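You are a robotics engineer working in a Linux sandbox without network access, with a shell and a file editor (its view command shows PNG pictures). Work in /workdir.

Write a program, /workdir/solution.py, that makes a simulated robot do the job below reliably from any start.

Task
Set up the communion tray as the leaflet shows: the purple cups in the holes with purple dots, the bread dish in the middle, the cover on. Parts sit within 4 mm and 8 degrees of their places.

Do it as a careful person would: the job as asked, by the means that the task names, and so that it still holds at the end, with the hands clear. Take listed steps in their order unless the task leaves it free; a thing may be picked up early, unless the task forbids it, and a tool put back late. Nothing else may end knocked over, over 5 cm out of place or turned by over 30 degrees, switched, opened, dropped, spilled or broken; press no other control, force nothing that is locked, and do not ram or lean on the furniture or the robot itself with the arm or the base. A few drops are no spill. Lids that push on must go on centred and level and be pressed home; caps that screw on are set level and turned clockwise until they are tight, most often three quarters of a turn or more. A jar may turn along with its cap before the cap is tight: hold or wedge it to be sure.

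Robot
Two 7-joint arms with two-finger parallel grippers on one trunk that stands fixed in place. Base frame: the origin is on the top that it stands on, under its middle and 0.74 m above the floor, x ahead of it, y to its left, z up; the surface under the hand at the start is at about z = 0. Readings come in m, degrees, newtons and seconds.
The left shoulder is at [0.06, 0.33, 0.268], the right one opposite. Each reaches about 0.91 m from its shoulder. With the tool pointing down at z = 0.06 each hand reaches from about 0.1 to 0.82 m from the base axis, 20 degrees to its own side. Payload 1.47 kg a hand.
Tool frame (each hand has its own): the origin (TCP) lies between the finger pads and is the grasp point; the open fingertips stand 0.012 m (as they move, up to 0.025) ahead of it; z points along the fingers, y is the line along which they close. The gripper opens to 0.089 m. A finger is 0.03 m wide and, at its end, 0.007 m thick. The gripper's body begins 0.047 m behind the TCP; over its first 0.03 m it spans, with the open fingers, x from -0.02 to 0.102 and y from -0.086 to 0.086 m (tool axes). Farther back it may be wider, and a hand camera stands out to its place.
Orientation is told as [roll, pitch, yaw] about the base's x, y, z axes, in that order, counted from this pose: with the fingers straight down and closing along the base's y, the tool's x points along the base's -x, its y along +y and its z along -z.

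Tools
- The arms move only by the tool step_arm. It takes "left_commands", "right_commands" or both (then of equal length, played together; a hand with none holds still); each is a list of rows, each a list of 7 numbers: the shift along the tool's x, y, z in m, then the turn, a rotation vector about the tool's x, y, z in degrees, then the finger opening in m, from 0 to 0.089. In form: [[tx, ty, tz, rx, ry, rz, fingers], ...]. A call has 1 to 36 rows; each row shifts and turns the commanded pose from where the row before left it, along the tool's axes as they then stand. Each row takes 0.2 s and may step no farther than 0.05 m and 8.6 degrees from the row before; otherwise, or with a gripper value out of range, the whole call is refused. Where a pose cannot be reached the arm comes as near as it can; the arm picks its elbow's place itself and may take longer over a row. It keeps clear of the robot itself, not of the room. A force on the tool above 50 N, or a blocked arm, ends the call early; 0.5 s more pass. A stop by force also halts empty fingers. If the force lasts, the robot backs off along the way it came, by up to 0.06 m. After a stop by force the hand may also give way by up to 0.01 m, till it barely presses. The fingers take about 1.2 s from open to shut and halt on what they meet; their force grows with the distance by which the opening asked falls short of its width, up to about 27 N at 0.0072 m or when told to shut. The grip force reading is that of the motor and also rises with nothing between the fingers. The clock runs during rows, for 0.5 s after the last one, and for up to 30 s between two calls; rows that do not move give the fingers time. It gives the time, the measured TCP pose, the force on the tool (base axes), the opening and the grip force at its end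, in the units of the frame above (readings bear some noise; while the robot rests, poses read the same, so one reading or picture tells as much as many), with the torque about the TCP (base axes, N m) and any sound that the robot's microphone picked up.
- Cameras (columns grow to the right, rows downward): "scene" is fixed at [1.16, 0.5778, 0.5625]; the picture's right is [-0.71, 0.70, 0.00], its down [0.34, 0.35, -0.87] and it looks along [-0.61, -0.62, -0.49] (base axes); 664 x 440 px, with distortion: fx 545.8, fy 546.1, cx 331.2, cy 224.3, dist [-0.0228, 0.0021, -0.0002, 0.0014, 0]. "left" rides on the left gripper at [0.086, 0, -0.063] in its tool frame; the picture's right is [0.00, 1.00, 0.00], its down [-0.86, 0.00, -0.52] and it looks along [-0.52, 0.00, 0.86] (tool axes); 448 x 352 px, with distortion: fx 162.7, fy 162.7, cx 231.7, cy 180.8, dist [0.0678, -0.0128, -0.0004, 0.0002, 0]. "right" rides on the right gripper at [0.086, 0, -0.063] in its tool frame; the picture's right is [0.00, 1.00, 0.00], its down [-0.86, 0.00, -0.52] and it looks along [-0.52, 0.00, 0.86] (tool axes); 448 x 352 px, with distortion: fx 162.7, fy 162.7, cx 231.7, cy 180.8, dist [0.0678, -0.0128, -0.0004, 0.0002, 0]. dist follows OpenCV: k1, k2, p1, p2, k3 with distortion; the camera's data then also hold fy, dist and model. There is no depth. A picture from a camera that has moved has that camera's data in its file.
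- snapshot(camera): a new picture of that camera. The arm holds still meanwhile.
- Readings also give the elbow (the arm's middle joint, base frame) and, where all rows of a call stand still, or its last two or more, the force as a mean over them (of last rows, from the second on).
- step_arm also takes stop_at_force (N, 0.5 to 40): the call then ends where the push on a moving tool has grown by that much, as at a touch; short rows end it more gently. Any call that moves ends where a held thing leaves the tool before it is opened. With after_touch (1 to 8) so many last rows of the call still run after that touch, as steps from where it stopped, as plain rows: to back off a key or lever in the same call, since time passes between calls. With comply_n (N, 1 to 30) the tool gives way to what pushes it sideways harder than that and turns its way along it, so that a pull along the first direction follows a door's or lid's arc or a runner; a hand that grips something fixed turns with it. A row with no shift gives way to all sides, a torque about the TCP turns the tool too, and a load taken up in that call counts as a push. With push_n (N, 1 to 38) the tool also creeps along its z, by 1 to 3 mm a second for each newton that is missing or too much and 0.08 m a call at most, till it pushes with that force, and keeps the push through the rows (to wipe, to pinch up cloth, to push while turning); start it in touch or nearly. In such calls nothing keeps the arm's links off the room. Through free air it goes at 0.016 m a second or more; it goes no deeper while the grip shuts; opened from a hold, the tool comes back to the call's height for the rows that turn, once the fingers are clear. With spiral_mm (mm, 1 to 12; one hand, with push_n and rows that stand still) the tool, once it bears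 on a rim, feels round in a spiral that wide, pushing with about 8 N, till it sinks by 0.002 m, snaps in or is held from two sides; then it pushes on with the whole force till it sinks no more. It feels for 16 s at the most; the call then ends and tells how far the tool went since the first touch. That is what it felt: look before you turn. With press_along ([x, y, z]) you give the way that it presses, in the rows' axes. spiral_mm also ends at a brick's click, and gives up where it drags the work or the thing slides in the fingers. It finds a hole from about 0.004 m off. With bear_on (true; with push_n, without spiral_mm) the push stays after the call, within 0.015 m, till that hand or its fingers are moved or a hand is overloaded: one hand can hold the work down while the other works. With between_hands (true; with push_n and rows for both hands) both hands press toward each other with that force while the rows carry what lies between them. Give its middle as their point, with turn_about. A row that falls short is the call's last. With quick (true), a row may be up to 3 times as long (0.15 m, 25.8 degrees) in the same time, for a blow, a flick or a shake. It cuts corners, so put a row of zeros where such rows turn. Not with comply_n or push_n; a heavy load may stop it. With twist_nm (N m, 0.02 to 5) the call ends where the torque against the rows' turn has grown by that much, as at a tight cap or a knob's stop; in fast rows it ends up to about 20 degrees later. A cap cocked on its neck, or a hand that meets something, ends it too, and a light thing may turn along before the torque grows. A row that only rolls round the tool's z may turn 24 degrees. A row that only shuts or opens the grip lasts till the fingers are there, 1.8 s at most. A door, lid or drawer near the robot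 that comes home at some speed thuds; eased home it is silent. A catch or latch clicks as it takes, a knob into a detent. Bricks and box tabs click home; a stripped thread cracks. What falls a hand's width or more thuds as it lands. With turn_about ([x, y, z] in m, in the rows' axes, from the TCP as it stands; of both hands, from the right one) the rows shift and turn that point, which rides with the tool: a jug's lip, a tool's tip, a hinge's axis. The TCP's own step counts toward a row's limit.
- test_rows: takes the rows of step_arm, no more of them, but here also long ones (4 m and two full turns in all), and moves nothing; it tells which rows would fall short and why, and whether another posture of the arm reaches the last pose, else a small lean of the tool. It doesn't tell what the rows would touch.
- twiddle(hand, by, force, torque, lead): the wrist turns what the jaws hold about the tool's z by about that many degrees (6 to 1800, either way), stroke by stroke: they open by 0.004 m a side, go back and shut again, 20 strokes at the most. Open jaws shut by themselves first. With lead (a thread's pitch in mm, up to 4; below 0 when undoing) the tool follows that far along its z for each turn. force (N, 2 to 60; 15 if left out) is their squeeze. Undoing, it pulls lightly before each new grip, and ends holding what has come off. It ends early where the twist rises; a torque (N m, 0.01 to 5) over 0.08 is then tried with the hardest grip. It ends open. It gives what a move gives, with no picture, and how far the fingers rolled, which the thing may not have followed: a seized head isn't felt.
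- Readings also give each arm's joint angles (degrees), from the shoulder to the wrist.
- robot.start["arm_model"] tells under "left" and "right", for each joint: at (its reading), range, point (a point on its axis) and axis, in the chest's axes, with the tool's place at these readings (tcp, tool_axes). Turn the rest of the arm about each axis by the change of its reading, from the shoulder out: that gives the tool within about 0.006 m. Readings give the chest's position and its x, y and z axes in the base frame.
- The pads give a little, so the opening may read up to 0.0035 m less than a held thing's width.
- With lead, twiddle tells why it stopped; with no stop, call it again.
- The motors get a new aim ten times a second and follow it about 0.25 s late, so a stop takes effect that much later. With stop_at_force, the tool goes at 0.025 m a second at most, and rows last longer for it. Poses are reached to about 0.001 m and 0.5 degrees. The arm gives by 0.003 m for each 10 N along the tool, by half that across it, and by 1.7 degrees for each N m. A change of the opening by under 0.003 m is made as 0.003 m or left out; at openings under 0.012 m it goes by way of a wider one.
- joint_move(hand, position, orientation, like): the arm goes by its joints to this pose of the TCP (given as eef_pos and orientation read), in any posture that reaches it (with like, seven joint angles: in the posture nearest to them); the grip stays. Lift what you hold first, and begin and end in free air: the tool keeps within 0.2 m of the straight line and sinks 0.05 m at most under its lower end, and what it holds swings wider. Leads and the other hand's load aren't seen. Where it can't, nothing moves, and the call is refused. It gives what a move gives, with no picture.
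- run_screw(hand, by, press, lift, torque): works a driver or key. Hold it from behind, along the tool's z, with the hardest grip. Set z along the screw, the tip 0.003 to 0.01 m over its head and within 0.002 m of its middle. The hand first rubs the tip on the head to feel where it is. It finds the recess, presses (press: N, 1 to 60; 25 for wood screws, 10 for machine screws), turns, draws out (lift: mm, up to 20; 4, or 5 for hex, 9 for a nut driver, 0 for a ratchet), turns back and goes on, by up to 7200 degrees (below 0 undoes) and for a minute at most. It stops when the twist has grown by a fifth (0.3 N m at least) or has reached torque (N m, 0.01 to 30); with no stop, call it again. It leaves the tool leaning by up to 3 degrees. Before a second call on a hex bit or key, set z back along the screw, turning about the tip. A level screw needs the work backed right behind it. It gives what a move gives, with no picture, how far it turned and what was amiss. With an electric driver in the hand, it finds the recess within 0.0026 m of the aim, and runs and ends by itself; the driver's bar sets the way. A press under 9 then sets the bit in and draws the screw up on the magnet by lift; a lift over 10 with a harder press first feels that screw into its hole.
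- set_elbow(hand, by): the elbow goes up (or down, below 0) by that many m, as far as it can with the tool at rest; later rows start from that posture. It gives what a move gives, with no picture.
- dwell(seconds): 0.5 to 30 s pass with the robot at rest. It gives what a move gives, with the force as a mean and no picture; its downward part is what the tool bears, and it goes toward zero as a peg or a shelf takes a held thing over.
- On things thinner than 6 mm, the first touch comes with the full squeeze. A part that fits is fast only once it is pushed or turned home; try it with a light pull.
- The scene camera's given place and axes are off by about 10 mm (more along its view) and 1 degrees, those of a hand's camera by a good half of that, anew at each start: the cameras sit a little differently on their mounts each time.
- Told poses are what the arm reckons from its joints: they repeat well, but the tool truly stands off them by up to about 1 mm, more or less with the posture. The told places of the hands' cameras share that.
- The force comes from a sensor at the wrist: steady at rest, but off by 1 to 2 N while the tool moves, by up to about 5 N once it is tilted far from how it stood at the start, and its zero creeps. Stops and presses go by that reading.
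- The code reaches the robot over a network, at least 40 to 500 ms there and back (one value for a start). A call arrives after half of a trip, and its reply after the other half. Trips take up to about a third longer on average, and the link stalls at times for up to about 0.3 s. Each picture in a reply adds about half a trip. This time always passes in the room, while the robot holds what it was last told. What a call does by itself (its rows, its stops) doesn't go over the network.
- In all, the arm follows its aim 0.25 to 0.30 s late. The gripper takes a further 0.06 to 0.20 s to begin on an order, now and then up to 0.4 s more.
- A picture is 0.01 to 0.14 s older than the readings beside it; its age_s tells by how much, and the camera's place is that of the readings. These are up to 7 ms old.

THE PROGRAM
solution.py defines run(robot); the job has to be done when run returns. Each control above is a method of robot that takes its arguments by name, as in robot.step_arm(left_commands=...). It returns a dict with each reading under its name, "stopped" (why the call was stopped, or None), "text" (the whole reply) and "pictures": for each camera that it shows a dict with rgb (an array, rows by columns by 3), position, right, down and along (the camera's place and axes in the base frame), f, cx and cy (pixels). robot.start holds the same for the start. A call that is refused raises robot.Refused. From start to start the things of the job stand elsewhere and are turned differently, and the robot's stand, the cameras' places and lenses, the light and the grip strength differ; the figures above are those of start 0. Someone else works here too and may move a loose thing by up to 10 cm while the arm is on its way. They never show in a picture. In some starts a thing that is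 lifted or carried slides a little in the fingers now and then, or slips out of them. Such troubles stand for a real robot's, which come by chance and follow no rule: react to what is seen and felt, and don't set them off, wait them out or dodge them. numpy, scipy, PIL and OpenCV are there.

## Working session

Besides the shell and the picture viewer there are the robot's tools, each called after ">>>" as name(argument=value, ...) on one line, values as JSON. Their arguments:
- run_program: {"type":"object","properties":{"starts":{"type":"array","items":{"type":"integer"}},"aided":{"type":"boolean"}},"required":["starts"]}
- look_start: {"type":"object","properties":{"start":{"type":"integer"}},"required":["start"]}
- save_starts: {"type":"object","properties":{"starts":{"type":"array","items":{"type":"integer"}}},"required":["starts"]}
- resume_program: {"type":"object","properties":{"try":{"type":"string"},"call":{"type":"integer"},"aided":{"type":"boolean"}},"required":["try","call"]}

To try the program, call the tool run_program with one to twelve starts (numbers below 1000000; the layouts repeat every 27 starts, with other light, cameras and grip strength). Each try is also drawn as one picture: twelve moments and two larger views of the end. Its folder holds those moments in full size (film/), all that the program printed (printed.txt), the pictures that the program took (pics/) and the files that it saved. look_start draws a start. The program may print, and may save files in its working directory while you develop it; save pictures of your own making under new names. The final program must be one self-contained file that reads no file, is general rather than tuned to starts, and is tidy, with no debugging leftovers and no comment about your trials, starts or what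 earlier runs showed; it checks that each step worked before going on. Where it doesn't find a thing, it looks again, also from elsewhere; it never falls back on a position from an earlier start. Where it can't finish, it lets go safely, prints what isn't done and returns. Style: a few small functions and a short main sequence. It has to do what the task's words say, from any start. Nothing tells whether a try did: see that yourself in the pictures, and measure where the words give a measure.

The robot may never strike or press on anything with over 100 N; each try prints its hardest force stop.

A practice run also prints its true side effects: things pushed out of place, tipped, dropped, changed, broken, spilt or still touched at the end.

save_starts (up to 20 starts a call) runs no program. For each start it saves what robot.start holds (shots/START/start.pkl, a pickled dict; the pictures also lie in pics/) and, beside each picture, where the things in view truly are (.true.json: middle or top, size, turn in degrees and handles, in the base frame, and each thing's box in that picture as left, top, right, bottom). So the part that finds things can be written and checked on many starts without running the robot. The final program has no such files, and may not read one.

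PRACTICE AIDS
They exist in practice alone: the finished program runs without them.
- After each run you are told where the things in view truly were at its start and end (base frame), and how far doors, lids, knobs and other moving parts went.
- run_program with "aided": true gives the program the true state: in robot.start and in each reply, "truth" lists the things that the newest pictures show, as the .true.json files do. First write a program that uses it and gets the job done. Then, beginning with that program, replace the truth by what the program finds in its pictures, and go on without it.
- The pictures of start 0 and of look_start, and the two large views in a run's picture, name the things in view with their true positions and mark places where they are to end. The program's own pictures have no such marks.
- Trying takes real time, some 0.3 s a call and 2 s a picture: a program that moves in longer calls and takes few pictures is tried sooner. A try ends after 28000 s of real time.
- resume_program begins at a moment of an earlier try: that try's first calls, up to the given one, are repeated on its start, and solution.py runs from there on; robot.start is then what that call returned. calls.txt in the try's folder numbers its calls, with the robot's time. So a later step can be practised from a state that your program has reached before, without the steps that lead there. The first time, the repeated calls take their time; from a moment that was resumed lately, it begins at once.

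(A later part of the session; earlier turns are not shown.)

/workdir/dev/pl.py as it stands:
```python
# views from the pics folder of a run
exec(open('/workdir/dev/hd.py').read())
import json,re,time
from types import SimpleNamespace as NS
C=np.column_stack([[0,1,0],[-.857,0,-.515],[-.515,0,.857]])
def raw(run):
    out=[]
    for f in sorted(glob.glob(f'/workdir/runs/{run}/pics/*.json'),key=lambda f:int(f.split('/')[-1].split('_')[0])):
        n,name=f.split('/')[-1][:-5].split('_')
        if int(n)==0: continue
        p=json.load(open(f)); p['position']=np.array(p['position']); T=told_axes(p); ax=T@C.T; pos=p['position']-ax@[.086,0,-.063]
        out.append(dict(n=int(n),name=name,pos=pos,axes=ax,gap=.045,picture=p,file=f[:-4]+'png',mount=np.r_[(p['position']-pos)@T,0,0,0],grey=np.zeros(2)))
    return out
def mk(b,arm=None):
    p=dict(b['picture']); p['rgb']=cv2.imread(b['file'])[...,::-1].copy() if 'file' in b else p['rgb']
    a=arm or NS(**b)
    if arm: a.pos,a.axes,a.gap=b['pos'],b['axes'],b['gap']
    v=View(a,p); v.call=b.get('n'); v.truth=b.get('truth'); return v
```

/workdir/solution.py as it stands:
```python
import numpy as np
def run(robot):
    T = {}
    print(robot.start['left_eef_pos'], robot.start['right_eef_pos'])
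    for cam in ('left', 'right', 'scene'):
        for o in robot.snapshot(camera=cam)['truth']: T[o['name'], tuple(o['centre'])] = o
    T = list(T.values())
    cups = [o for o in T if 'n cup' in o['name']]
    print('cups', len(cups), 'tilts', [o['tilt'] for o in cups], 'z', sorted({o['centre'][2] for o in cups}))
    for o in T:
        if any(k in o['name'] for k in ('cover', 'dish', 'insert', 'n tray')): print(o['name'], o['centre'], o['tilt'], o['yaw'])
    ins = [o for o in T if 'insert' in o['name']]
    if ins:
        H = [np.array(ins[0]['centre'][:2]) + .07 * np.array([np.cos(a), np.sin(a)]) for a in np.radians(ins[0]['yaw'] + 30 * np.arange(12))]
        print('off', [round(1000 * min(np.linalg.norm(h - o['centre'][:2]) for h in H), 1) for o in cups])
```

```bash
cd /workdir; cp /tmp/final_v4.py solution.py; cat dev/last.py; ls runs/071_start3045/pics | tail -60
```

```text
# the last pictures of the open tray and of the covered tray, for unaided runs
exec(open('/workdir/dev/pl.py').read())
ims=[]
for run in sys.argv[1:]:
    R=raw(run); 
    # the last check of the tray: three pictures in a row with different yaws
    yaw=[bearing(-b['axes'][:,0])%360 for b in R]
    k=max(i for i in range(2,len(R)) if abs((yaw[i-1]-yaw[i-2])%360-70)<5 or abs((yaw[i-2]-yaw[i-1])%360-70)<5 if abs(abs(yaw[i]-yaw[i-1])-140)<6)
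    c=np.mean([R[i]['pos']+.02*R[i]['axes'][:,0] for i in (k-2,k-1,k)],0)*FLAT+.03*UP
    row=[]
    for i in (k-2,k-1,k,len(R)-1):
        v=mk(R[i]); u=np.round(v.project(c)).astype(int)
        im=np.pad(v.picture['rgb'][...,::-1],((100,100),(100,100),(0,0)))[u[1]+5:u[1]+195,u[0]+5:u[0]+195]
        im=cv2.resize(im,(340,340),interpolation=cv2.INTER_CUBIC).copy(); cv2.putText(im,run[4:]+' #'+str(R[i]['n']),(4,16),0,.5,(0,0,255),1); row.append(im)
    ims.append(np.hstack(row))
cv2.imwrite('/workdir/v/a.png',np.vstack(ims))
733_left.json
733_left.png
740_left.json
740_left.png
753_left.json
753_left.png
755_left.json
755_left.png
757_left.json
757_left.png
759_left.json
759_left.png
761_left.json
761_left.png
763_left.json
763_left.png
765_left.json
765_left.png
768_left.json
768_left.png
770_left.json
770_left.png
772_left.json
772_left.png
775_left.json
775_left.png
783_left.json
783_left.png
795_left.json
795_left.png
797_left.json
797_left.png
799_left.json
799_left.png
801_left.json
801_left.png
803_left.json
803_left.png
805_left.json
805_left.png
807_left.json
807_left.png
809_left.json
809_left.png
811_left.json
811_left.png
813_left.json
813_left.png
817_left.json
817_left.png
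824_left.json
824_left.png
831_left.json
831_left.png
833_left.json
833_left.png
835_left.json
835_left.png
837_left.json
837_left.png
```

```bash
cd /workdir; python3 dev/last.py 071_start3038 071_start3039 071_start3041 071_start3045 && cp v/a.png v/a1.png; python3 dev/last.py 071_start3048 071_start3050 070_start3034 && cp v/a.png v/a2.png; python3 dev/last.py 070_start3035 070_start3036 070_start3037 && cp v/a.png v/a3.png; cat dev/pl.py
```

```text
# views from the pics folder of a run
exec(open('/workdir/dev/hd.py').read())
import json,re,time
from types import SimpleNamespace as NS
C=np.column_stack([[0,1,0],[-.857,0,-.515],[-.515,0,.857]])
def raw(run):
    out=[]
    for f in sorted(glob.glob(f'/workdir/runs/{run}/pics/*.json'),key=lambda f:int(f.split('/')[-1].split('_')[0])):
        n,name=f.split('/')[-1][:-5].split('_')
        if int(n)==0: continue
        p=json.load(open(f)); p['position']=np.array(p['position']); T=told_axes(p); ax=T@C.T; pos=p['position']-ax@[.086,0,-.063]
        out.append(dict(n=int(n),name=name,pos=pos,axes=ax,gap=.045,picture=p,file=f[:-4]+'png',mount=np.r_[(p['position']-pos)@T,0,0,0],grey=np.zeros(2)))
    return out
def mk(b,arm=None):
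    p=dict(b['picture']); p['rgb']=cv2.imread(b['file'])[...,::-1].copy() if 'file' in b else p['rgb']
    a=arm or NS(**b)
    if arm: a.pos,a.axes,a.gap=b['pos'],b['axes'],b['gap']
    v=View(a,p); v.call=b.get('n'); v.truth=b.get('truth'); return v
```

View /workdir/v/a1.png

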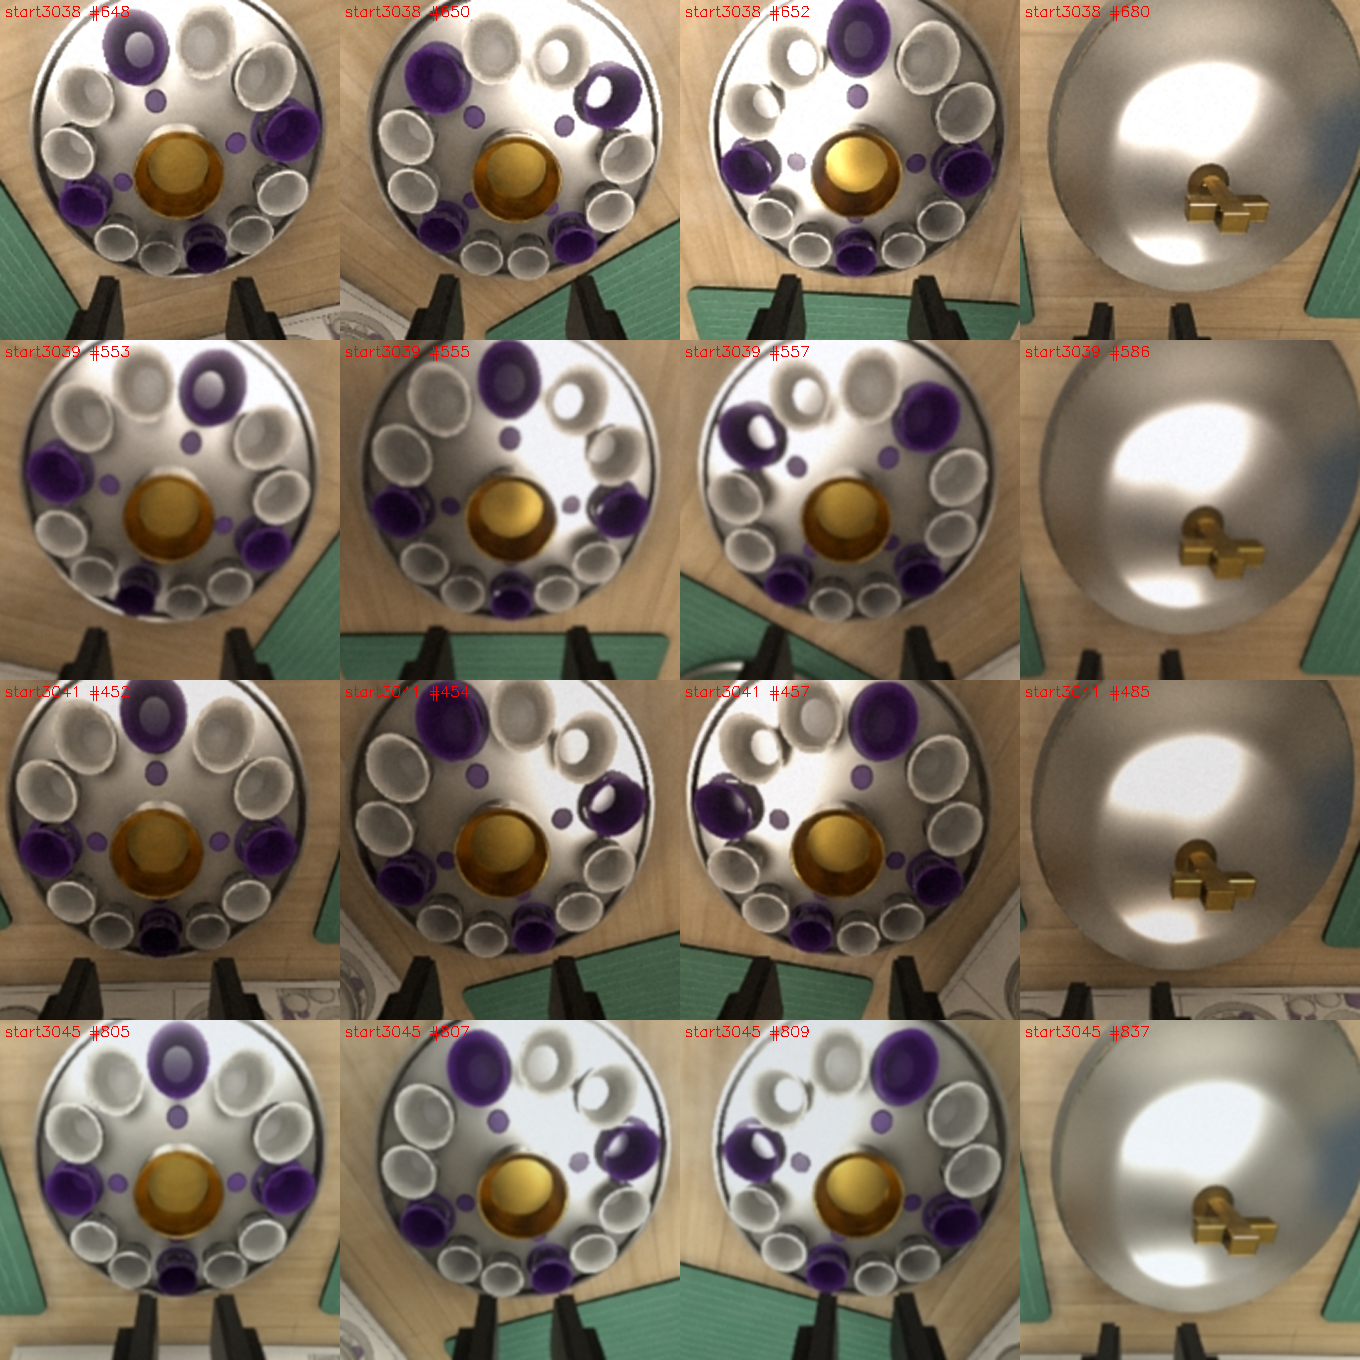

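View /workdir/v/a2.png

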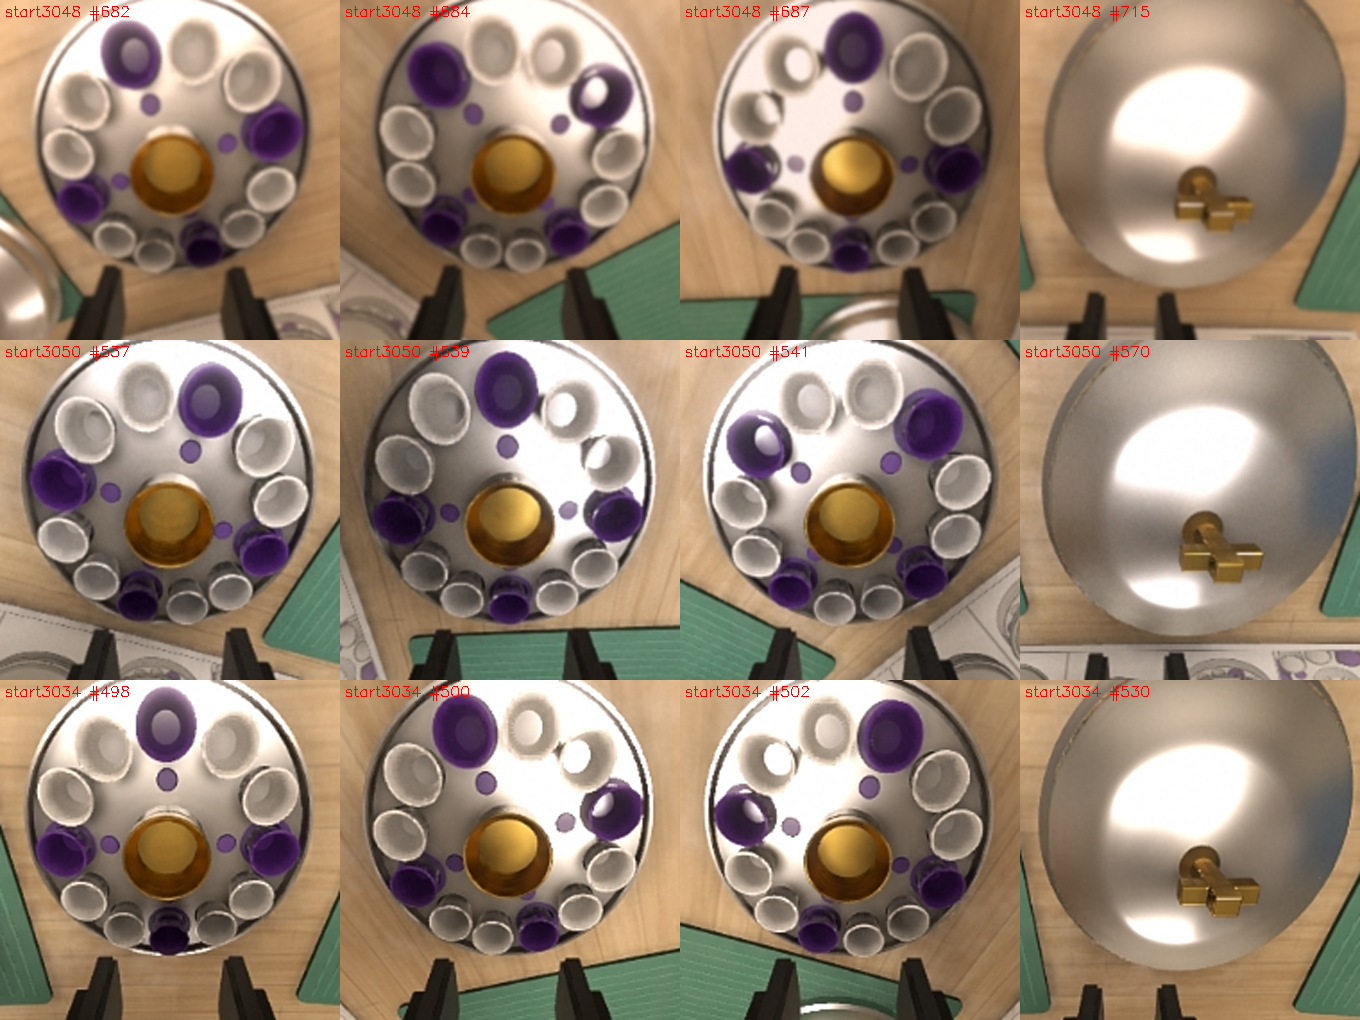

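View /workdir/v/a3.png

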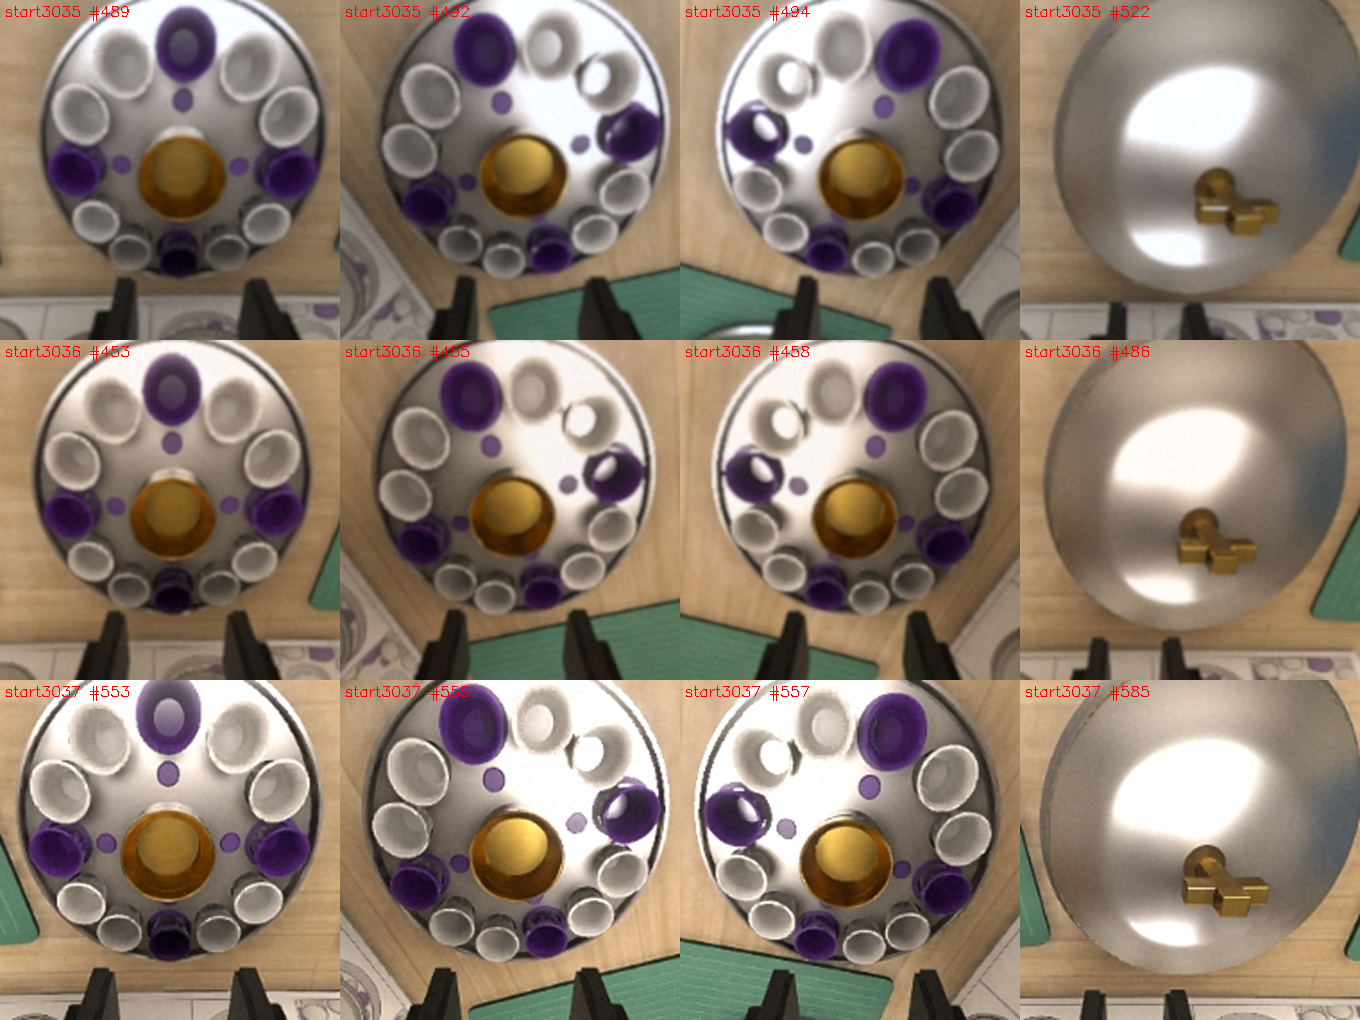

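```bash
cd /workdir; cat dev/s3_arm.py; ls runs/071_start3045/film; head -5 runs/071_start3045/calls.txt; grep -v -e 'step_arm$' -e 'snapshot$' runs/071_start3045/calls.txt | head -40
```

```text
# ---------------------------------------------------------------- arms

CLEAR = 0.15        # at this height of the TCP an empty hand passes over everything
WRIST = 0.247       # how far the wrist lies behind the TCP
YAWS = np.arange(40, 286, 7.5)


class Mishap(Exception):
    """Something did not go as planned; the step is tried again after a new look."""


class Arm:
    def __init__(self, robot, readings, name):
        self.robot, self.readings, self.name = robot, readings, name
        self.side = 1 if name == "left" else -1
        self.shoulder = np.array([0.06, 0.33 * self.side, 0.268])
        self.dip_limit = 180 if name == "left" else 56      # the right upper arm has the leaflet under it
        self.opening, self.held, self.grey, self.calibrated = 0.089, None, np.zeros(2), False
        picture = readings["pictures"][name]
        self.mount = self.told_mount = np.r_[(picture["position"] - self.pos) @ told_axes(picture), 0, 0, 0]

    @property
    def pos(self):
        return np.array(self.readings[self.name + "_eef_pos"])

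    @property
    def axes(self):
        angles = self.readings[self.name + "_orientation"]
        return Rotation.from_euler("xyz", angles, degrees=True).as_matrix() @ DOWN_TOOL

    @property
    def gap(self):
        return self.readings[self.name + "_finger_gap"]

    @property
    def joints(self):
        return self.readings[self.name + "_joint angles"]

    @property
    def azimuth(self):
        return -self.side * bearing(self.pos - self.shoulder)

    def roll_for(self, yaw):
        """The angle of the last joint that gives the upright tool this yaw."""
        return self.azimuth + self.side * yaw - 180

    def reaches(self, tcp, axes):
        """Whether this pose is well within reach, without the upper arm dipping too far."""
        way = (tcp - WRIST * axes[:, 2] - self.shoulder) @ axes
        wrist = axes @ (way - 0.076 * unit(way * FLAT))
        bend = np.degrees(np.arccos(np.clip((length(wrist) ** 2 - 0.041) / (0.595 * length(wrist)), -1, 1)))
        return length(wrist) < 0.63 and length(swing(wrist)) - bend < self.dip_limit + 0.4 * max(bearing(wrist), 0)

    def wrapped(self, yaw):
        return self.side * ((self.side * yaw + 30) % 360 - 30)

    def yaw_and_lean(self, axes):
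        lean = swing(-axes[:, 2])
        return self.wrapped(bearing(-spin(-lean) @ axes[:, 0])), lean

    def rows(self, pos, axes, stride):
        (yaw0, lean0), (yaw1, lean1) = self.yaw_and_lean(self.axes), self.yaw_and_lean(axes)
        yaw0 += 360 * self.side * round((self.joints[6] - self.roll_for(yaw0)) / 360)
        count = int(max(length(pos - self.pos) / stride, (abs(yaw1 - yaw0) + length(lean1 - lean0)) / 8)) + 1
        way = [tool_axes(yaw0 + share * (yaw1 - yaw0), lean0 + share * (lean1 - lean0))
               for share in np.linspace(0, 1, count + 1)]
        return [[*((pos - self.pos) @ before / count).tolist(),
                 *Rotation.from_matrix(before.T @ after).as_rotvec(degrees=True).tolist(), self.opening]
                for before, after in zip(way, way[1:])]

    def call(self, control, **arguments):
        """Runs one of the robot's controls, keeps its readings and returns why it was stopped, if it was."""
        try:
            self.readings.update(control(**arguments))
        except self.robot.Refused as refusal:
            raise Mishap(f"the {self.name} arm refuses to move ({refusal})") from refusal
        if "upper arm" in (self.readings["stopped"] or ""):
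            self.dip_limit = min(self.dip_limit, self.joints[1]) - 3
        return self.readings["stopped"]

    def step(self, rows, **options):
        """Plays the rows and returns why they were stopped, if they were."""
        for first in range(0, len(rows), 36):
            if self.call(self.robot.step_arm, **{self.name + "_commands": rows[first:first + 36]}, **options):
                break
        if self.held and self.gap < self.opening + 0.002:
            name, self.held = self.held.kind.name, None
            raise Mishap(f"the {name} is not between the fingers")
        return self.readings["stopped"]

    def move(self, pos, axes=None, exact=False):
        start, axes = (self.pos, self.axes), self.axes if axes is None else axes
        for _ in range(3):
            if self.step(self.rows(pos, axes, 0.04)):
                self.step(self.rows(*start, 0.02))
                raise Mishap(f"the {self.name} arm was stopped")
            if not exact or length(self.pos - pos) < 0.003:
                return
        raise Mishap(f"the {self.name} arm does not get to its place")

    def feel(self, pos, force=3):
        """Moves slowly and tells whether the hand met something on the way."""
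        return bool(self.step(self.rows(pos, self.axes, 0.004), stop_at_force=force))

    def grip(self, opening):
        self.opening = float(opening)
        self.step([[0, 0, 0, 0, 0, 0, self.opening]] * 2)

    def rise(self, height):
        if self.pos[2] < height - 0.01:
            self.move(at_height(self.pos, height))

    def travel(self, pos, axes):
        """Rises to the height of this place, or to a clear height, and goes across to it."""
        self.rise(min(pos[2], CLEAR + 0.05 * bool(self.held)))
        self.move(pos, axes)
        self.raise_elbow()

    def raise_elbow(self):
        """Brings an elbow that has drifted to one side back over the shoulder."""
        drifted = abs(self.joints[2]) > np.clip(55 - self.joints[1], 15, 50) or abs(self.joints[4]) > 70
        if drifted and not self.held and self.pos[2] > CLEAR - 0.01:
            posture = [self.azimuth, 10, 0, 115, 0, 60, self.roll_for(self.yaw_and_lean(self.axes)[0])]
            with suppress(Mishap):
                self.call(self.robot.joint_move, hand=self.name, position=self.pos.tolist(),
                          orientation=self.readings[self.name + "_orientation"], like=posture)

    def park(self):
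        place = np.array([0.47, 0.46 * self.side, 0.26])
        if length(self.pos - place) > 0.02:
            self.travel(place, tool_axes(180))

    def snap(self):
        return View(self, self.robot.snapshot(camera=self.name)["pictures"][self.name])

    def look(self, point, height=CLEAR, yaw=180, tilt=0, offset=(0.06, 0)):
        """Takes a picture with the point at this offset from the fingers' line, without folding the arm tightly."""
        axes = tool_axes(self.side * yaw) @ spin([0, tilt, 0])
        aside = point - axes[:, :2] @ offset
        tcp = aside + axes[:, 2] * (height - aside[2]) / axes[2, 2]
        outward = (tcp - WRIST * axes[:, 2] - self.shoulder) * FLAT
        self.travel(tcp + unit(outward) * max(0.355 - length(outward), 0), axes)
        return self.snap()

    def lookouts(self, near):
        """Points to look at on this arm's half of the table, beginning near the given one."""
        grid = [np.array([x, y * self.side, 0]) for x in (0.45, 0.57, 0.68) for y in (-0.08, 0.08, 0.25, 0.45)]
        return sorted((point for point in [near, *grid] if self.reaches(at_height(point, CLEAR), DOWN_TOOL)),
                      key=lambda point: apart(point, near))

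    def note_grip(self, part):
        """Keeps the part's pose in the tool's frame."""
        self.held = replace(part, pos=(part.pos - self.pos) @ self.axes, axes=self.axes.T @ part.axes)

    def close_on(self, part):
        """Shuts the fingers on the part. They centre it, and they set the insert and the cover square to them."""
        closing, span = self.axes[:, 1], part.span(self.axes[:, 1])
        squaring = np.degrees(np.cross(closing, part.axis) * (closing @ part.axis))
        self.note_grip(part.moved(0, squaring) if part.kind in (INSERT, COVER) else part)
        self.held.pos[1] = round(self.held.axis[1]) * span / 2
        self.grip(max(span - 0.007, 0))
        if self.gap > span + 0.005:
            raise Mishap(f"the {part.kind.name} sits askew between the fingers")

    def check_grip(self, doubt):
        """Takes a picture and measures in it how the part has slid between the fingers; in doubt, more freely."""
        view, part, reaches = self.snap(), self.in_hand(), (5, 4, 3, 2, 2, 1.5)
        (_, closing, forward), swell = self.axes.T, part.kind.slack[6]
        if part.kind in (CUP, DISH):
            found = fit([view], part, leeway(0, 0.003, 0, 0, swell), reaches, self.axes)
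        else:
            pivot = closing if part.kind is COVER else forward
            starts = [part.moved(slid * forward, turn * pivot) for slid in (0, 0.005, 0.01) for turn in range(-4, 5, 2)]
            found = best_fit([view], starts, (0.002, 0.0005, 0.003, 0.5, 5, 1, swell), reaches, self.axes)
        if doubt or support([view], found) < 0.3:
            starts = [part.moved(slid * forward, self.axes @ way * 6) for way in AROUND for slid in (0, 0.005)]
            found = best_fit([view], starts, (0.001, 0.0003, 0.003, 3, 5, 1, swell), reaches, self.axes)
        self.note_grip(found)
        return view

    def in_hand(self):
        return replace(self.held, pos=self.pos + self.axes @ self.held.pos, axes=self.axes @ self.held.axes)

    def pose_for(self, goal, yaw):
        """The TCP and tool axes that have the held part upright with its origin at the goal, the insert square."""
        if self.held.kind is INSERT:
            yaw -= (bearing(DOWN_TOOL @ self.held.axes[:, 0]) + 45) % 90 - 45
        axes = tool_axes(yaw, -swing(tool_axes(yaw) @ self.held.axis))
        return goal - axes @ self.held.pos, axes

    def let_go(self, margin=0.012):
        self.held = None
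        self.grip(self.gap + margin)

    def withdraw(self):
        self.rise(max(CLEAR, self.pos[2] + 0.06))


def hand_points(opening):
    """Points on the surface of the fingers, the gripper and the wrist, in the tool's frame."""
    fingers = [(x, side * (opening / 2 + out), z) for x in (-0.015, 0, 0.015) for side in (1, -1)
               for out, z in ((0, 0.023), (0.007, 0.023), (0.013, 0), (0.028, -0.022), (0.042, -0.045))]
    body = itertools.product(np.linspace(-0.02, 0.102, 5), np.linspace(-0.086, 0.086, 7), [-0.047])
    wrist = itertools.product([-0.065], (-0.04, 0, 0.04), np.arange(-0.09, -0.3, -0.03))
    return np.array([*fingers, *body, *wrist])


def grasps(arm, part, handy_yaw):
    """The tool's poses that can take the part, the handiest first. For a far part the hand leans outward."""
    askew = swing(part.axis) * (7 < part.tilt <= 35)
    leans = askew + np.outer(range(0, 31, 3), np.cross(unit((part.pos - arm.shoulder) * FLAT), UP))
    lean = next((lean for lean in leans if arm.reaches(part.pos + 0.01 * UP, tool_axes(0, lean))), leans[-1])
    stretch = lean - askew
    if part.tilt > 35:
        over = part.pos + (0.0125 + 0.0145 * min(part.axis[2], 0) ** 2) * spin(lean) @ UP
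        along, across = part.axis * FLAT, np.cross(UP, part.axis)
        ways = [(over - back * along, turn) for turn in (180, 0) for back in (0.003, 0.014)]
        ways += [(over - part.kind.foot / 2 * along + aside * across, turn)
                 for aside in (0, 0.007, -0.007) for turn in (90, 270) if 70 < part.tilt < 110]
        ways = [(tcp, arm.wrapped(bearing(part.axis) + turn)) for tcp, turn in ways]
        ways.sort(key=lambda way: max(abs(heading(way[1]) @ stretch), 14))
    else:
        yaws = [yaw for yaw in arm.side * YAWS if abs(heading(yaw) @ stretch) < 6.5]
        if part.kind in (INSERT, COVER):
            yaws = arm.wrapped(bearing(part.axes[:, 0]) + np.arange(0, 360, 90 if part.kind is INSERT else 180))
        ways = [(part.point(part.kind.hold * UP), yaw) for yaw in sorted(yaws, key=lambda yaw: abs(yaw - handy_yaw))]
    return [(tcp, tool_axes(yaw, lean)) for tcp, yaw in ways if YAWS[0] <= arm.side * yaw <= YAWS[-1]]


def clearance(points, parts):
    """The least distance of the points from the parts, beside them or above them."""
    discs = np.array([disc for part in parts for disc in part.discs] + [[9, 9, 0, 0]])
    offsets = points[:, None] - discs[:, :3]
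    return np.maximum(length(offsets[..., :2]) - discs[:, 3], offsets[..., 2]).min()
00_0s.png
01_36s.png
02_70s.png
03_128s.png
04_194s.png
05_273s.png
06_376s.png
07_514s.png
08_681s.png
09_840s.png
10_982s.png
11_1127s.png
1 5.2 s step_arm
2 10.5 s step_arm
3 12.2 s step_arm
4 12.3 s snapshot
5 15.5 s step_arm
18 33.1 s joint_move
231 312.9 s joint_move
377 498.2 s joint_move
441 599.3 s joint_move
550 754.9 s joint_move
592 820.8 s joint_move
711 1016.0 s joint_move
```

```bash
cd /workdir; ls dev; cat dev/mk.sh; cat dev/s1_geo.py
```

```text
arm.py
base.py
cases19.pkl
cases20.pkl
core.py
covers.pkl
d1.npy
det.pkl
dv.py
ed.py
exp.py
exp2.py
fin.py
fk.py
g0.py
geo.py
hd.py
hover.pkl
ihover.pkl
joints.pkl
last.py
lay.py
log.py
mk.sh
mounts.pkl
old_s4.py
p1.py
picks.pkl
pl.py
pl2.py
probe.py
probe2.py
s1_geo.py
s2_vis.py
s3_arm.py
s4_job.py
sheet.py
st.py
t1.py
t10.py
t2.py
t3.py
t4.py
t5.py
t6.py
t7.py
t8.py
t9.py
table19.pkl
u1.py
u10.py
u11.py
u12.py
u13.py
u14.py
u15.py
u16.py
u17.py
u18.py
u19.py
u2.py
u20.py
u21.py
u22.py
u23.py
u24.py
u25.py
u26.py
u27.py
u28.py
u29.py
u3.py
u30.py
u31.py
u32.py
u33.py
u34.py
u35.py
u36.py
u37.py
u38.py
u39.py
u4.py
u40.py
u41.py
u42.py
u43.py
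u44.py
u45.py
u46.py
u47.py
u48.py
u49.py
u5.py
u50.py
u51.py
u52.py
u53.py
u54.py
u55.py
u56.py
u57.py
u58.py
u6.py
u7.py
u8.py
u9.py
under.py
vis.py
vis2.py
cd /workdir/dev
if [ "$1" = final ]; then cat s1_geo.py s2_vis.py s3_arm.py s4_job.py > ../solution.py; else cat s1_geo.py s2_vis.py s3_arm.py s4_job.py log.py > ../solution.py; fi
if [ "$1" = drop ]; then sed -i "s/^_DROPS = .*#INJECT/_DROPS = $2/" ../solution.py; fi
python3 -m py_compile ../solution.py && wc -l ../solution.py; rm -rf ../__pycache__
if [ "$1" = skew ]; then sed -i "s/^_SKEW = .*#SKEW/_SKEW = $2/" ../solution.py; fi
"""Sets up the communion tray: insert, purple cups, white cups, bread dish, cover.

Things are found by matching their outlines to the edges in the pictures of the hands' cameras.
Lengths are in metres and angles in degrees.
"""
import itertools
from contextlib import suppress
from dataclasses import dataclass, replace

import cv2
import numpy as np
from scipy import ndimage
from scipy.spatial.transform import Rotation

UP = np.array([0.0, 0.0, 1.0])
FLAT = np.array([1.0, 1.0, 0.0])
LEVEL = np.eye(3)
DOWN_TOOL = np.diag([-1.0, 1.0, -1.0])


# ---------------------------------------------------------------- geometry

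def length(v):
    return np.sqrt(np.einsum("...i,...i", v, v))


def apart(a, b):
    return length((a - b) * FLAT)


def unit(v):
    return v / np.maximum(length(v), 1e-12)[..., None]


def heading(degrees):
    a = np.radians(degrees)
    return np.stack([np.cos(a), np.sin(a), 0 * a], -1)


def bearing(v):
    return np.degrees(np.arctan2(v[1], v[0]))


def spin(turn):
    return Rotation.from_rotvec(turn, degrees=True).as_matrix()


def swing(axis):
    """Rotation vector of the shortest turn that takes the vertical to this axis."""
    across = np.cross(UP, axis)
    return unit(across + [1e-9, 0, 0]) * np.degrees(np.arctan2(length(across), axis[2]))


def tool_axes(yaw, lean=(0, 0, 0)):
    return spin(lean) @ spin(UP * yaw) @ DOWN_TOOL


def at_height(point, z):
    return np.array([point[0], point[1], z])


# ---------------------------------------------------------------- the parts

def circle(radius, height, count, centre=(0, 0)):
    """Points and tangents of a level circle, as an array of count by 2 by 3."""
    angles = np.arange(count) * 360 / count
    return np.stack([at_height(centre, height) + radius * heading(angles), heading(angles + 90)], 1)


def segment(start, end, count):
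    points = np.linspace(start, end, count + 2)[1:-1]
    return np.stack([points, 0 * points + unit(np.subtract(end, start))], 1)


def seen_through(mouth, eye, ring):
    """The part of a ring inside a vessel that shows through its mouth."""
    points = ring[:, 0]
    crossing = points - (eye - points) * points[:, 2:] / (eye[2] - points[:, 2:])
    return ring[(length(crossing) < mouth) & (eye[2] > 0)]


def cone_outline(foot, rim, height, eye):
    limit = rim + (rim - foot) / height * eye[2]
    rings = (circle(rim, 0, 40), eye[2] > 0), (circle(foot, -height, 24), eye[2] < -height)
    lines = [ring[(unit(ring[:, 0] * FLAT) @ eye > limit) | end_on] for ring, end_on in rings]
    if length(eye * FLAT) > abs(limit):
        for side in (1, -1):
            out = heading(bearing(eye) + side * np.degrees(np.arccos(limit / length(eye * FLAT))))
            lines.append(segment(*[rim * out, foot * out - height * UP][::-side], 12))
    return lines


def cup_outline(eye):
    return cone_outline(0.0105, 0.0155, 0.038, eye)


def dish_outline(eye):
    return cone_outline(0.0217, 0.0267, 0.032, eye) + [seen_through(0.026, eye, circle(0.0215, -0.03, 32))]


def tray_outline(eye):
    return [circle(0.097, 0, 100), circle(0.0938, 0, 50)]


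def empty_tray_outline(eye):
    return tray_outline(eye) + [seen_through(0.093, eye, circle(0.088, depth, 50)) for depth in (-0.01, -0.025)]


def insert_outline(eye, filled=()):
    holes = [circle(0.015, 0.021, 24, HOLES[hole]) if hole in filled else
             circle(0.018, 0, 28, HOLES[hole]) if hole in PURPLE_HOLES else
             circle(0.0138, 0, 20, HOLES[hole]) for hole in range(12)]
    return [circle(0.0925, 0, 72)] + holes + [circle(0.0069, 0, 12, 0.6 * HOLES[hole]) for hole in PURPLE_HOLES]


def cross_outline(eye):
    return [CROSS]


def cover_outline(eye):
    foot, skirt, shoulder = circle(0.1022, -0.094, 120), circle(0.1022, -0.083, 120), circle(0.095, -0.072, 120)
    slant = (0.1022 - unit(skirt[:, 0] * FLAT) @ eye) / max(eye[2] + 0.083, 0.01)
    return [foot[slant < 0], skirt[(slant >= 0) & (slant < 0.65)], shoulder[slant < 1.4], CROSS]


CROSS = np.vstack([line for x, y in itertools.product((1, -1), (0.0046, -0.0046))
                   for line in (segment([0.005 * x, y, -0.004], [0.018 * x, y, -0.004], 7),
                                segment([0, y, 0.01], [0.0046 * x, y, 0.01], 2),
                                segment([0.018 * x, 0, -0.004], [0.018 * x, y, -0.004], 2))])


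def leeway(shift, height, tilt, yaw=0, swell=0):
    """Likely errors: the shifts along and the turns about x, y and z, and the pixels by which the outline swells."""
    return shift, shift, height, tilt, tilt, yaw, swell


@dataclass(frozen=True)
class Kind:
    """A kind of part. Its frame has z along its axis and the origin where the fingers pinch it."""
    name: str
    outline: object     # the lines that an eye at a given place sees
    slack: tuple        # how far its pose may be off from a first guess
    foot: float         # depth of the foot under the origin
    discs: tuple        # (height, radius) of discs that enclose it
    width: float = 0    # gap of the fingers that hold it
    hold: float = 0     # height of the TCP over the origin when it is held
    seat: float = 0     # height of the origin over the table when it sits in its place
    entry: float = 0    # how deep it goes into its place
    play: float = 0     # how far above its seat it may stop and still be let go

    @property
    def radius(self):
        return max(radius for _, radius in self.discs)


HOLES = np.vstack([0.07 * heading(30.0 * np.arange(12)), 0 * UP])
MIDDLE = 12
PURPLE_HOLES = [0, 3, 6, 9]
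WHITE_HOLES = [hole for hole in range(12) if hole not in PURPLE_HOLES]
MAT = 0.006

TRAY = Kind("tray", tray_outline, leeway(0.004, 0.0003, 0), 0.028, ((0, 0.098),))
EMPTY_TRAY = replace(TRAY, outline=empty_tray_outline)
INSERT = Kind("insert", insert_outline, leeway(0.01, 0.01, 2, 5), 0.003,
              ((0, 0.093), (0.016, 0.028)), 0.054, 0.023, 0.021, 0.01, 0.0055)
CUP = Kind("cup", cup_outline, leeway(0.004, 0.003, 1.5, 10, 1), 0.038,
           ((0, 0.016), (-0.016, 0.014), (-0.032, 0.012)), 0.03, 0.011, 0.042, 0.017, 0.009)
DISH = Kind("bread dish", dish_outline, leeway(0.004, 0.004, 25, 0, 1), 0.032,
            ((0, 0.028), (-0.032, 0.024)), 0.054, 0.008, 0.053, 0.016, 0.009)
COVER = Kind("cover", cover_outline, leeway(0.004, 0.002, 2, 10), 0.094,
             ((0.01, 0.019), (-0.038, 0.07), (-0.052, 0.09), (-0.066, 0.103)), 0.0095, 0, 0.115, 0.007, 0.0027)


@dataclass(eq=False)
class Part:
    kind: Kind
    pos: np.ndarray
    axes: np.ndarray
    colour: str = None

    def moved(self, shift, turn=(0, 0, 0)):
        return replace(self, pos=self.pos + shift, axes=spin(turn) @ self.axes)

    def rocked(self, shift):
        """The part tipped about its foot, so that its origin shifts that far."""
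        return self.moved(shift, swing(shift + self.kind.foot * UP))

    def drawn_as(self, outline):
        return replace(self, kind=replace(self.kind, outline=outline))

    def point(self, local):
        return self.pos + local @ self.axes.T

    def lines(self, eye):
        return np.vstack(self.kind.outline((eye - self.pos) @ self.axes))

    @property
    def axis(self):
        return self.axes[:, 2]

    @property
    def tilt(self):
        return length(swing(self.axis))

    @property
    def slack(self):
        loose = self.tilt > {CUP: 10, DISH: 10, COVER: 4}.get(self.kind, 180)
        return leeway(0.004, 0.004, 15, 15, self.kind.slack[6]) if loose else self.kind.slack

    @property
    def middle(self):
        return self.pos - self.axis * self.kind.foot / 2

    @property
    def discs(self):
        """Rows of x, y, top and radius of upright cylinders that enclose the part."""
        lift = length(self.axis * FLAT)
        return [[*(self.point(height * UP) + lift * radius * UP), radius] for height, radius in self.kind.discs]

    @property
    def lowest(self):
        ends = (0, self.kind.radius), (-self.kind.foot, self.kind.discs[-1][1])
        return min(self.point(height * UP)[2] - length(self.axis * FLAT) * radius for height, radius in ends)

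    def span(self, direction):
        """The gap of fingers that close on the part in this direction."""
        return self.kind.foot if abs(self.axis @ direction) > 0.7 else self.kind.width


def resting(kind, ground, yaw=0, colour=None):
    return Part(kind, UP * (ground + kind.foot), spin(UP * yaw), colour)


def toppled(kind, ground, tilt, colour=None):
    """A round part with this tilt on this ground, leaning in every direction."""
    parts = [Part(kind, 0 * UP, spin(tilt * heading(yaw)), colour) for yaw in range(0, 360, 15 if tilt % 180 else 360)]
    return [part.moved((ground - part.lowest) * UP) for part in parts]


def lodged(kind, height, tilts):
    """A round part with its middle at this height and any of these tilts, leaning in every direction."""
    return [part.moved(height * UP - part.middle) for tilt in tilts for part in toppled(kind, 0, tilt)]
```

```bash
cd /workdir; cat > /tmp/sheet.py <<'E'
import sys,glob,cv2,json,numpy as np
run,a,b=sys.argv[1],int(sys.argv[2]),int(sys.argv[3])
fs=sorted([f for f in glob.glob(f'/workdir/runs/{run}/pics/*.png') if a<=int(f.split('/')[-1].split('_')[0])<=b],key=lambda f:int(f.split('/')[-1].split('_')[0]))
if len(sys.argv)>4: fs=[f for f in fs if sys.argv[4] in f.split('/')[-1]]
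ims=[]
for f in fs[:30]:
    im=cv2.resize(cv2.imread(f),(280,220)); cv2.putText(im,f.split('/')[-1][:-4],(4,16),0,.5,(0,0,255),2); ims.append(im)
while len(ims)%5: ims.append(np.zeros_like(ims[0]))
cv2.imwrite('/workdir/v/a.png',np.vstack([np.hstack(ims[i:i+5]) for i in range(0,len(ims),5)])); print(len(fs))
E
grep -n -E ' (37[0-9]|4[0-9][0-9]|51[0-4])\.[0-9] s' runs/071_start3045/calls.txt | sed -n '1p;$p'; python3 /tmp/sheet.py 071_start3045 290 400; cat runs/071_start3045/pics/805_left.json
```

```text
276:276 370.0 s step_arm
389:389 513.7 s step_arm
25
{"position": [0.5604, -0.0258, 0.2238], "right": [-0.0049, -1.0, -0.0012], "down": [-0.855, 0.0035, 0.5184], "along": [-0.5184, 0.0035, -0.8551], "f": 162.7, "cx": 231.7, "cy": 180.8, "fy": 162.7, "dist": [0.0678, -0.0128, -0.0004, 0.0002, 0], "model": "radial", "age_s": 0.134}
```

View /workdir/v/a.png

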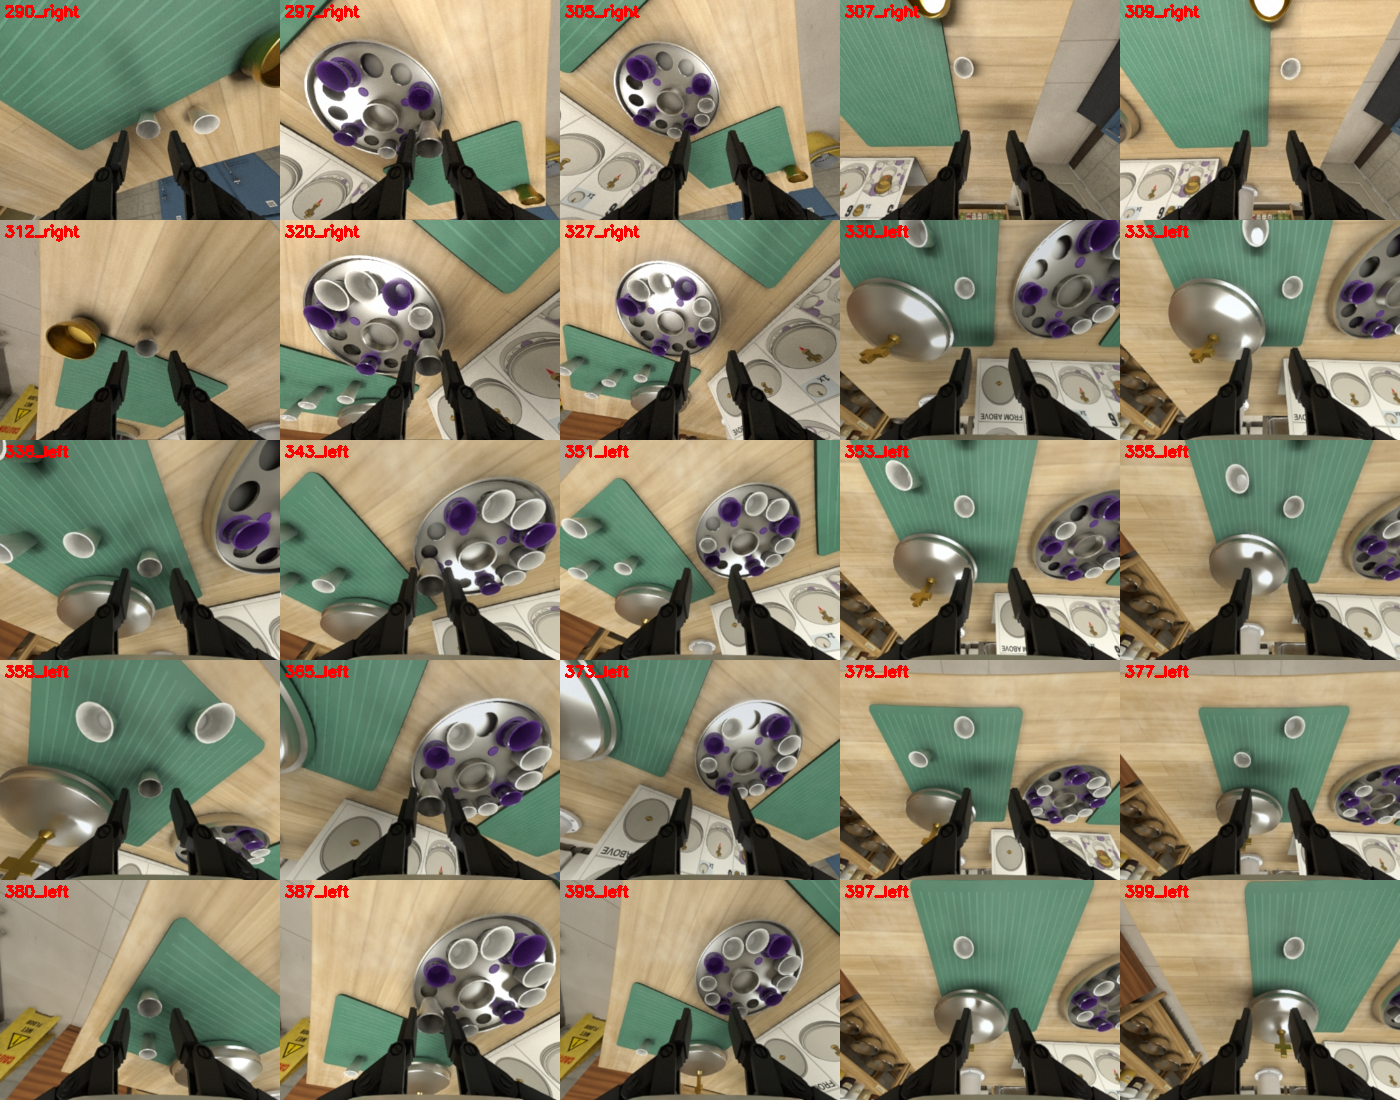

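```bash
cd /workdir; python3 /tmp/sheet.py 071_start3045 400 470; cp v/a.png v/a1.png; python3 /tmp/sheet.py 071_start3045 500 640; cp v/a.png v/a2.png
```

```text
23
52
```

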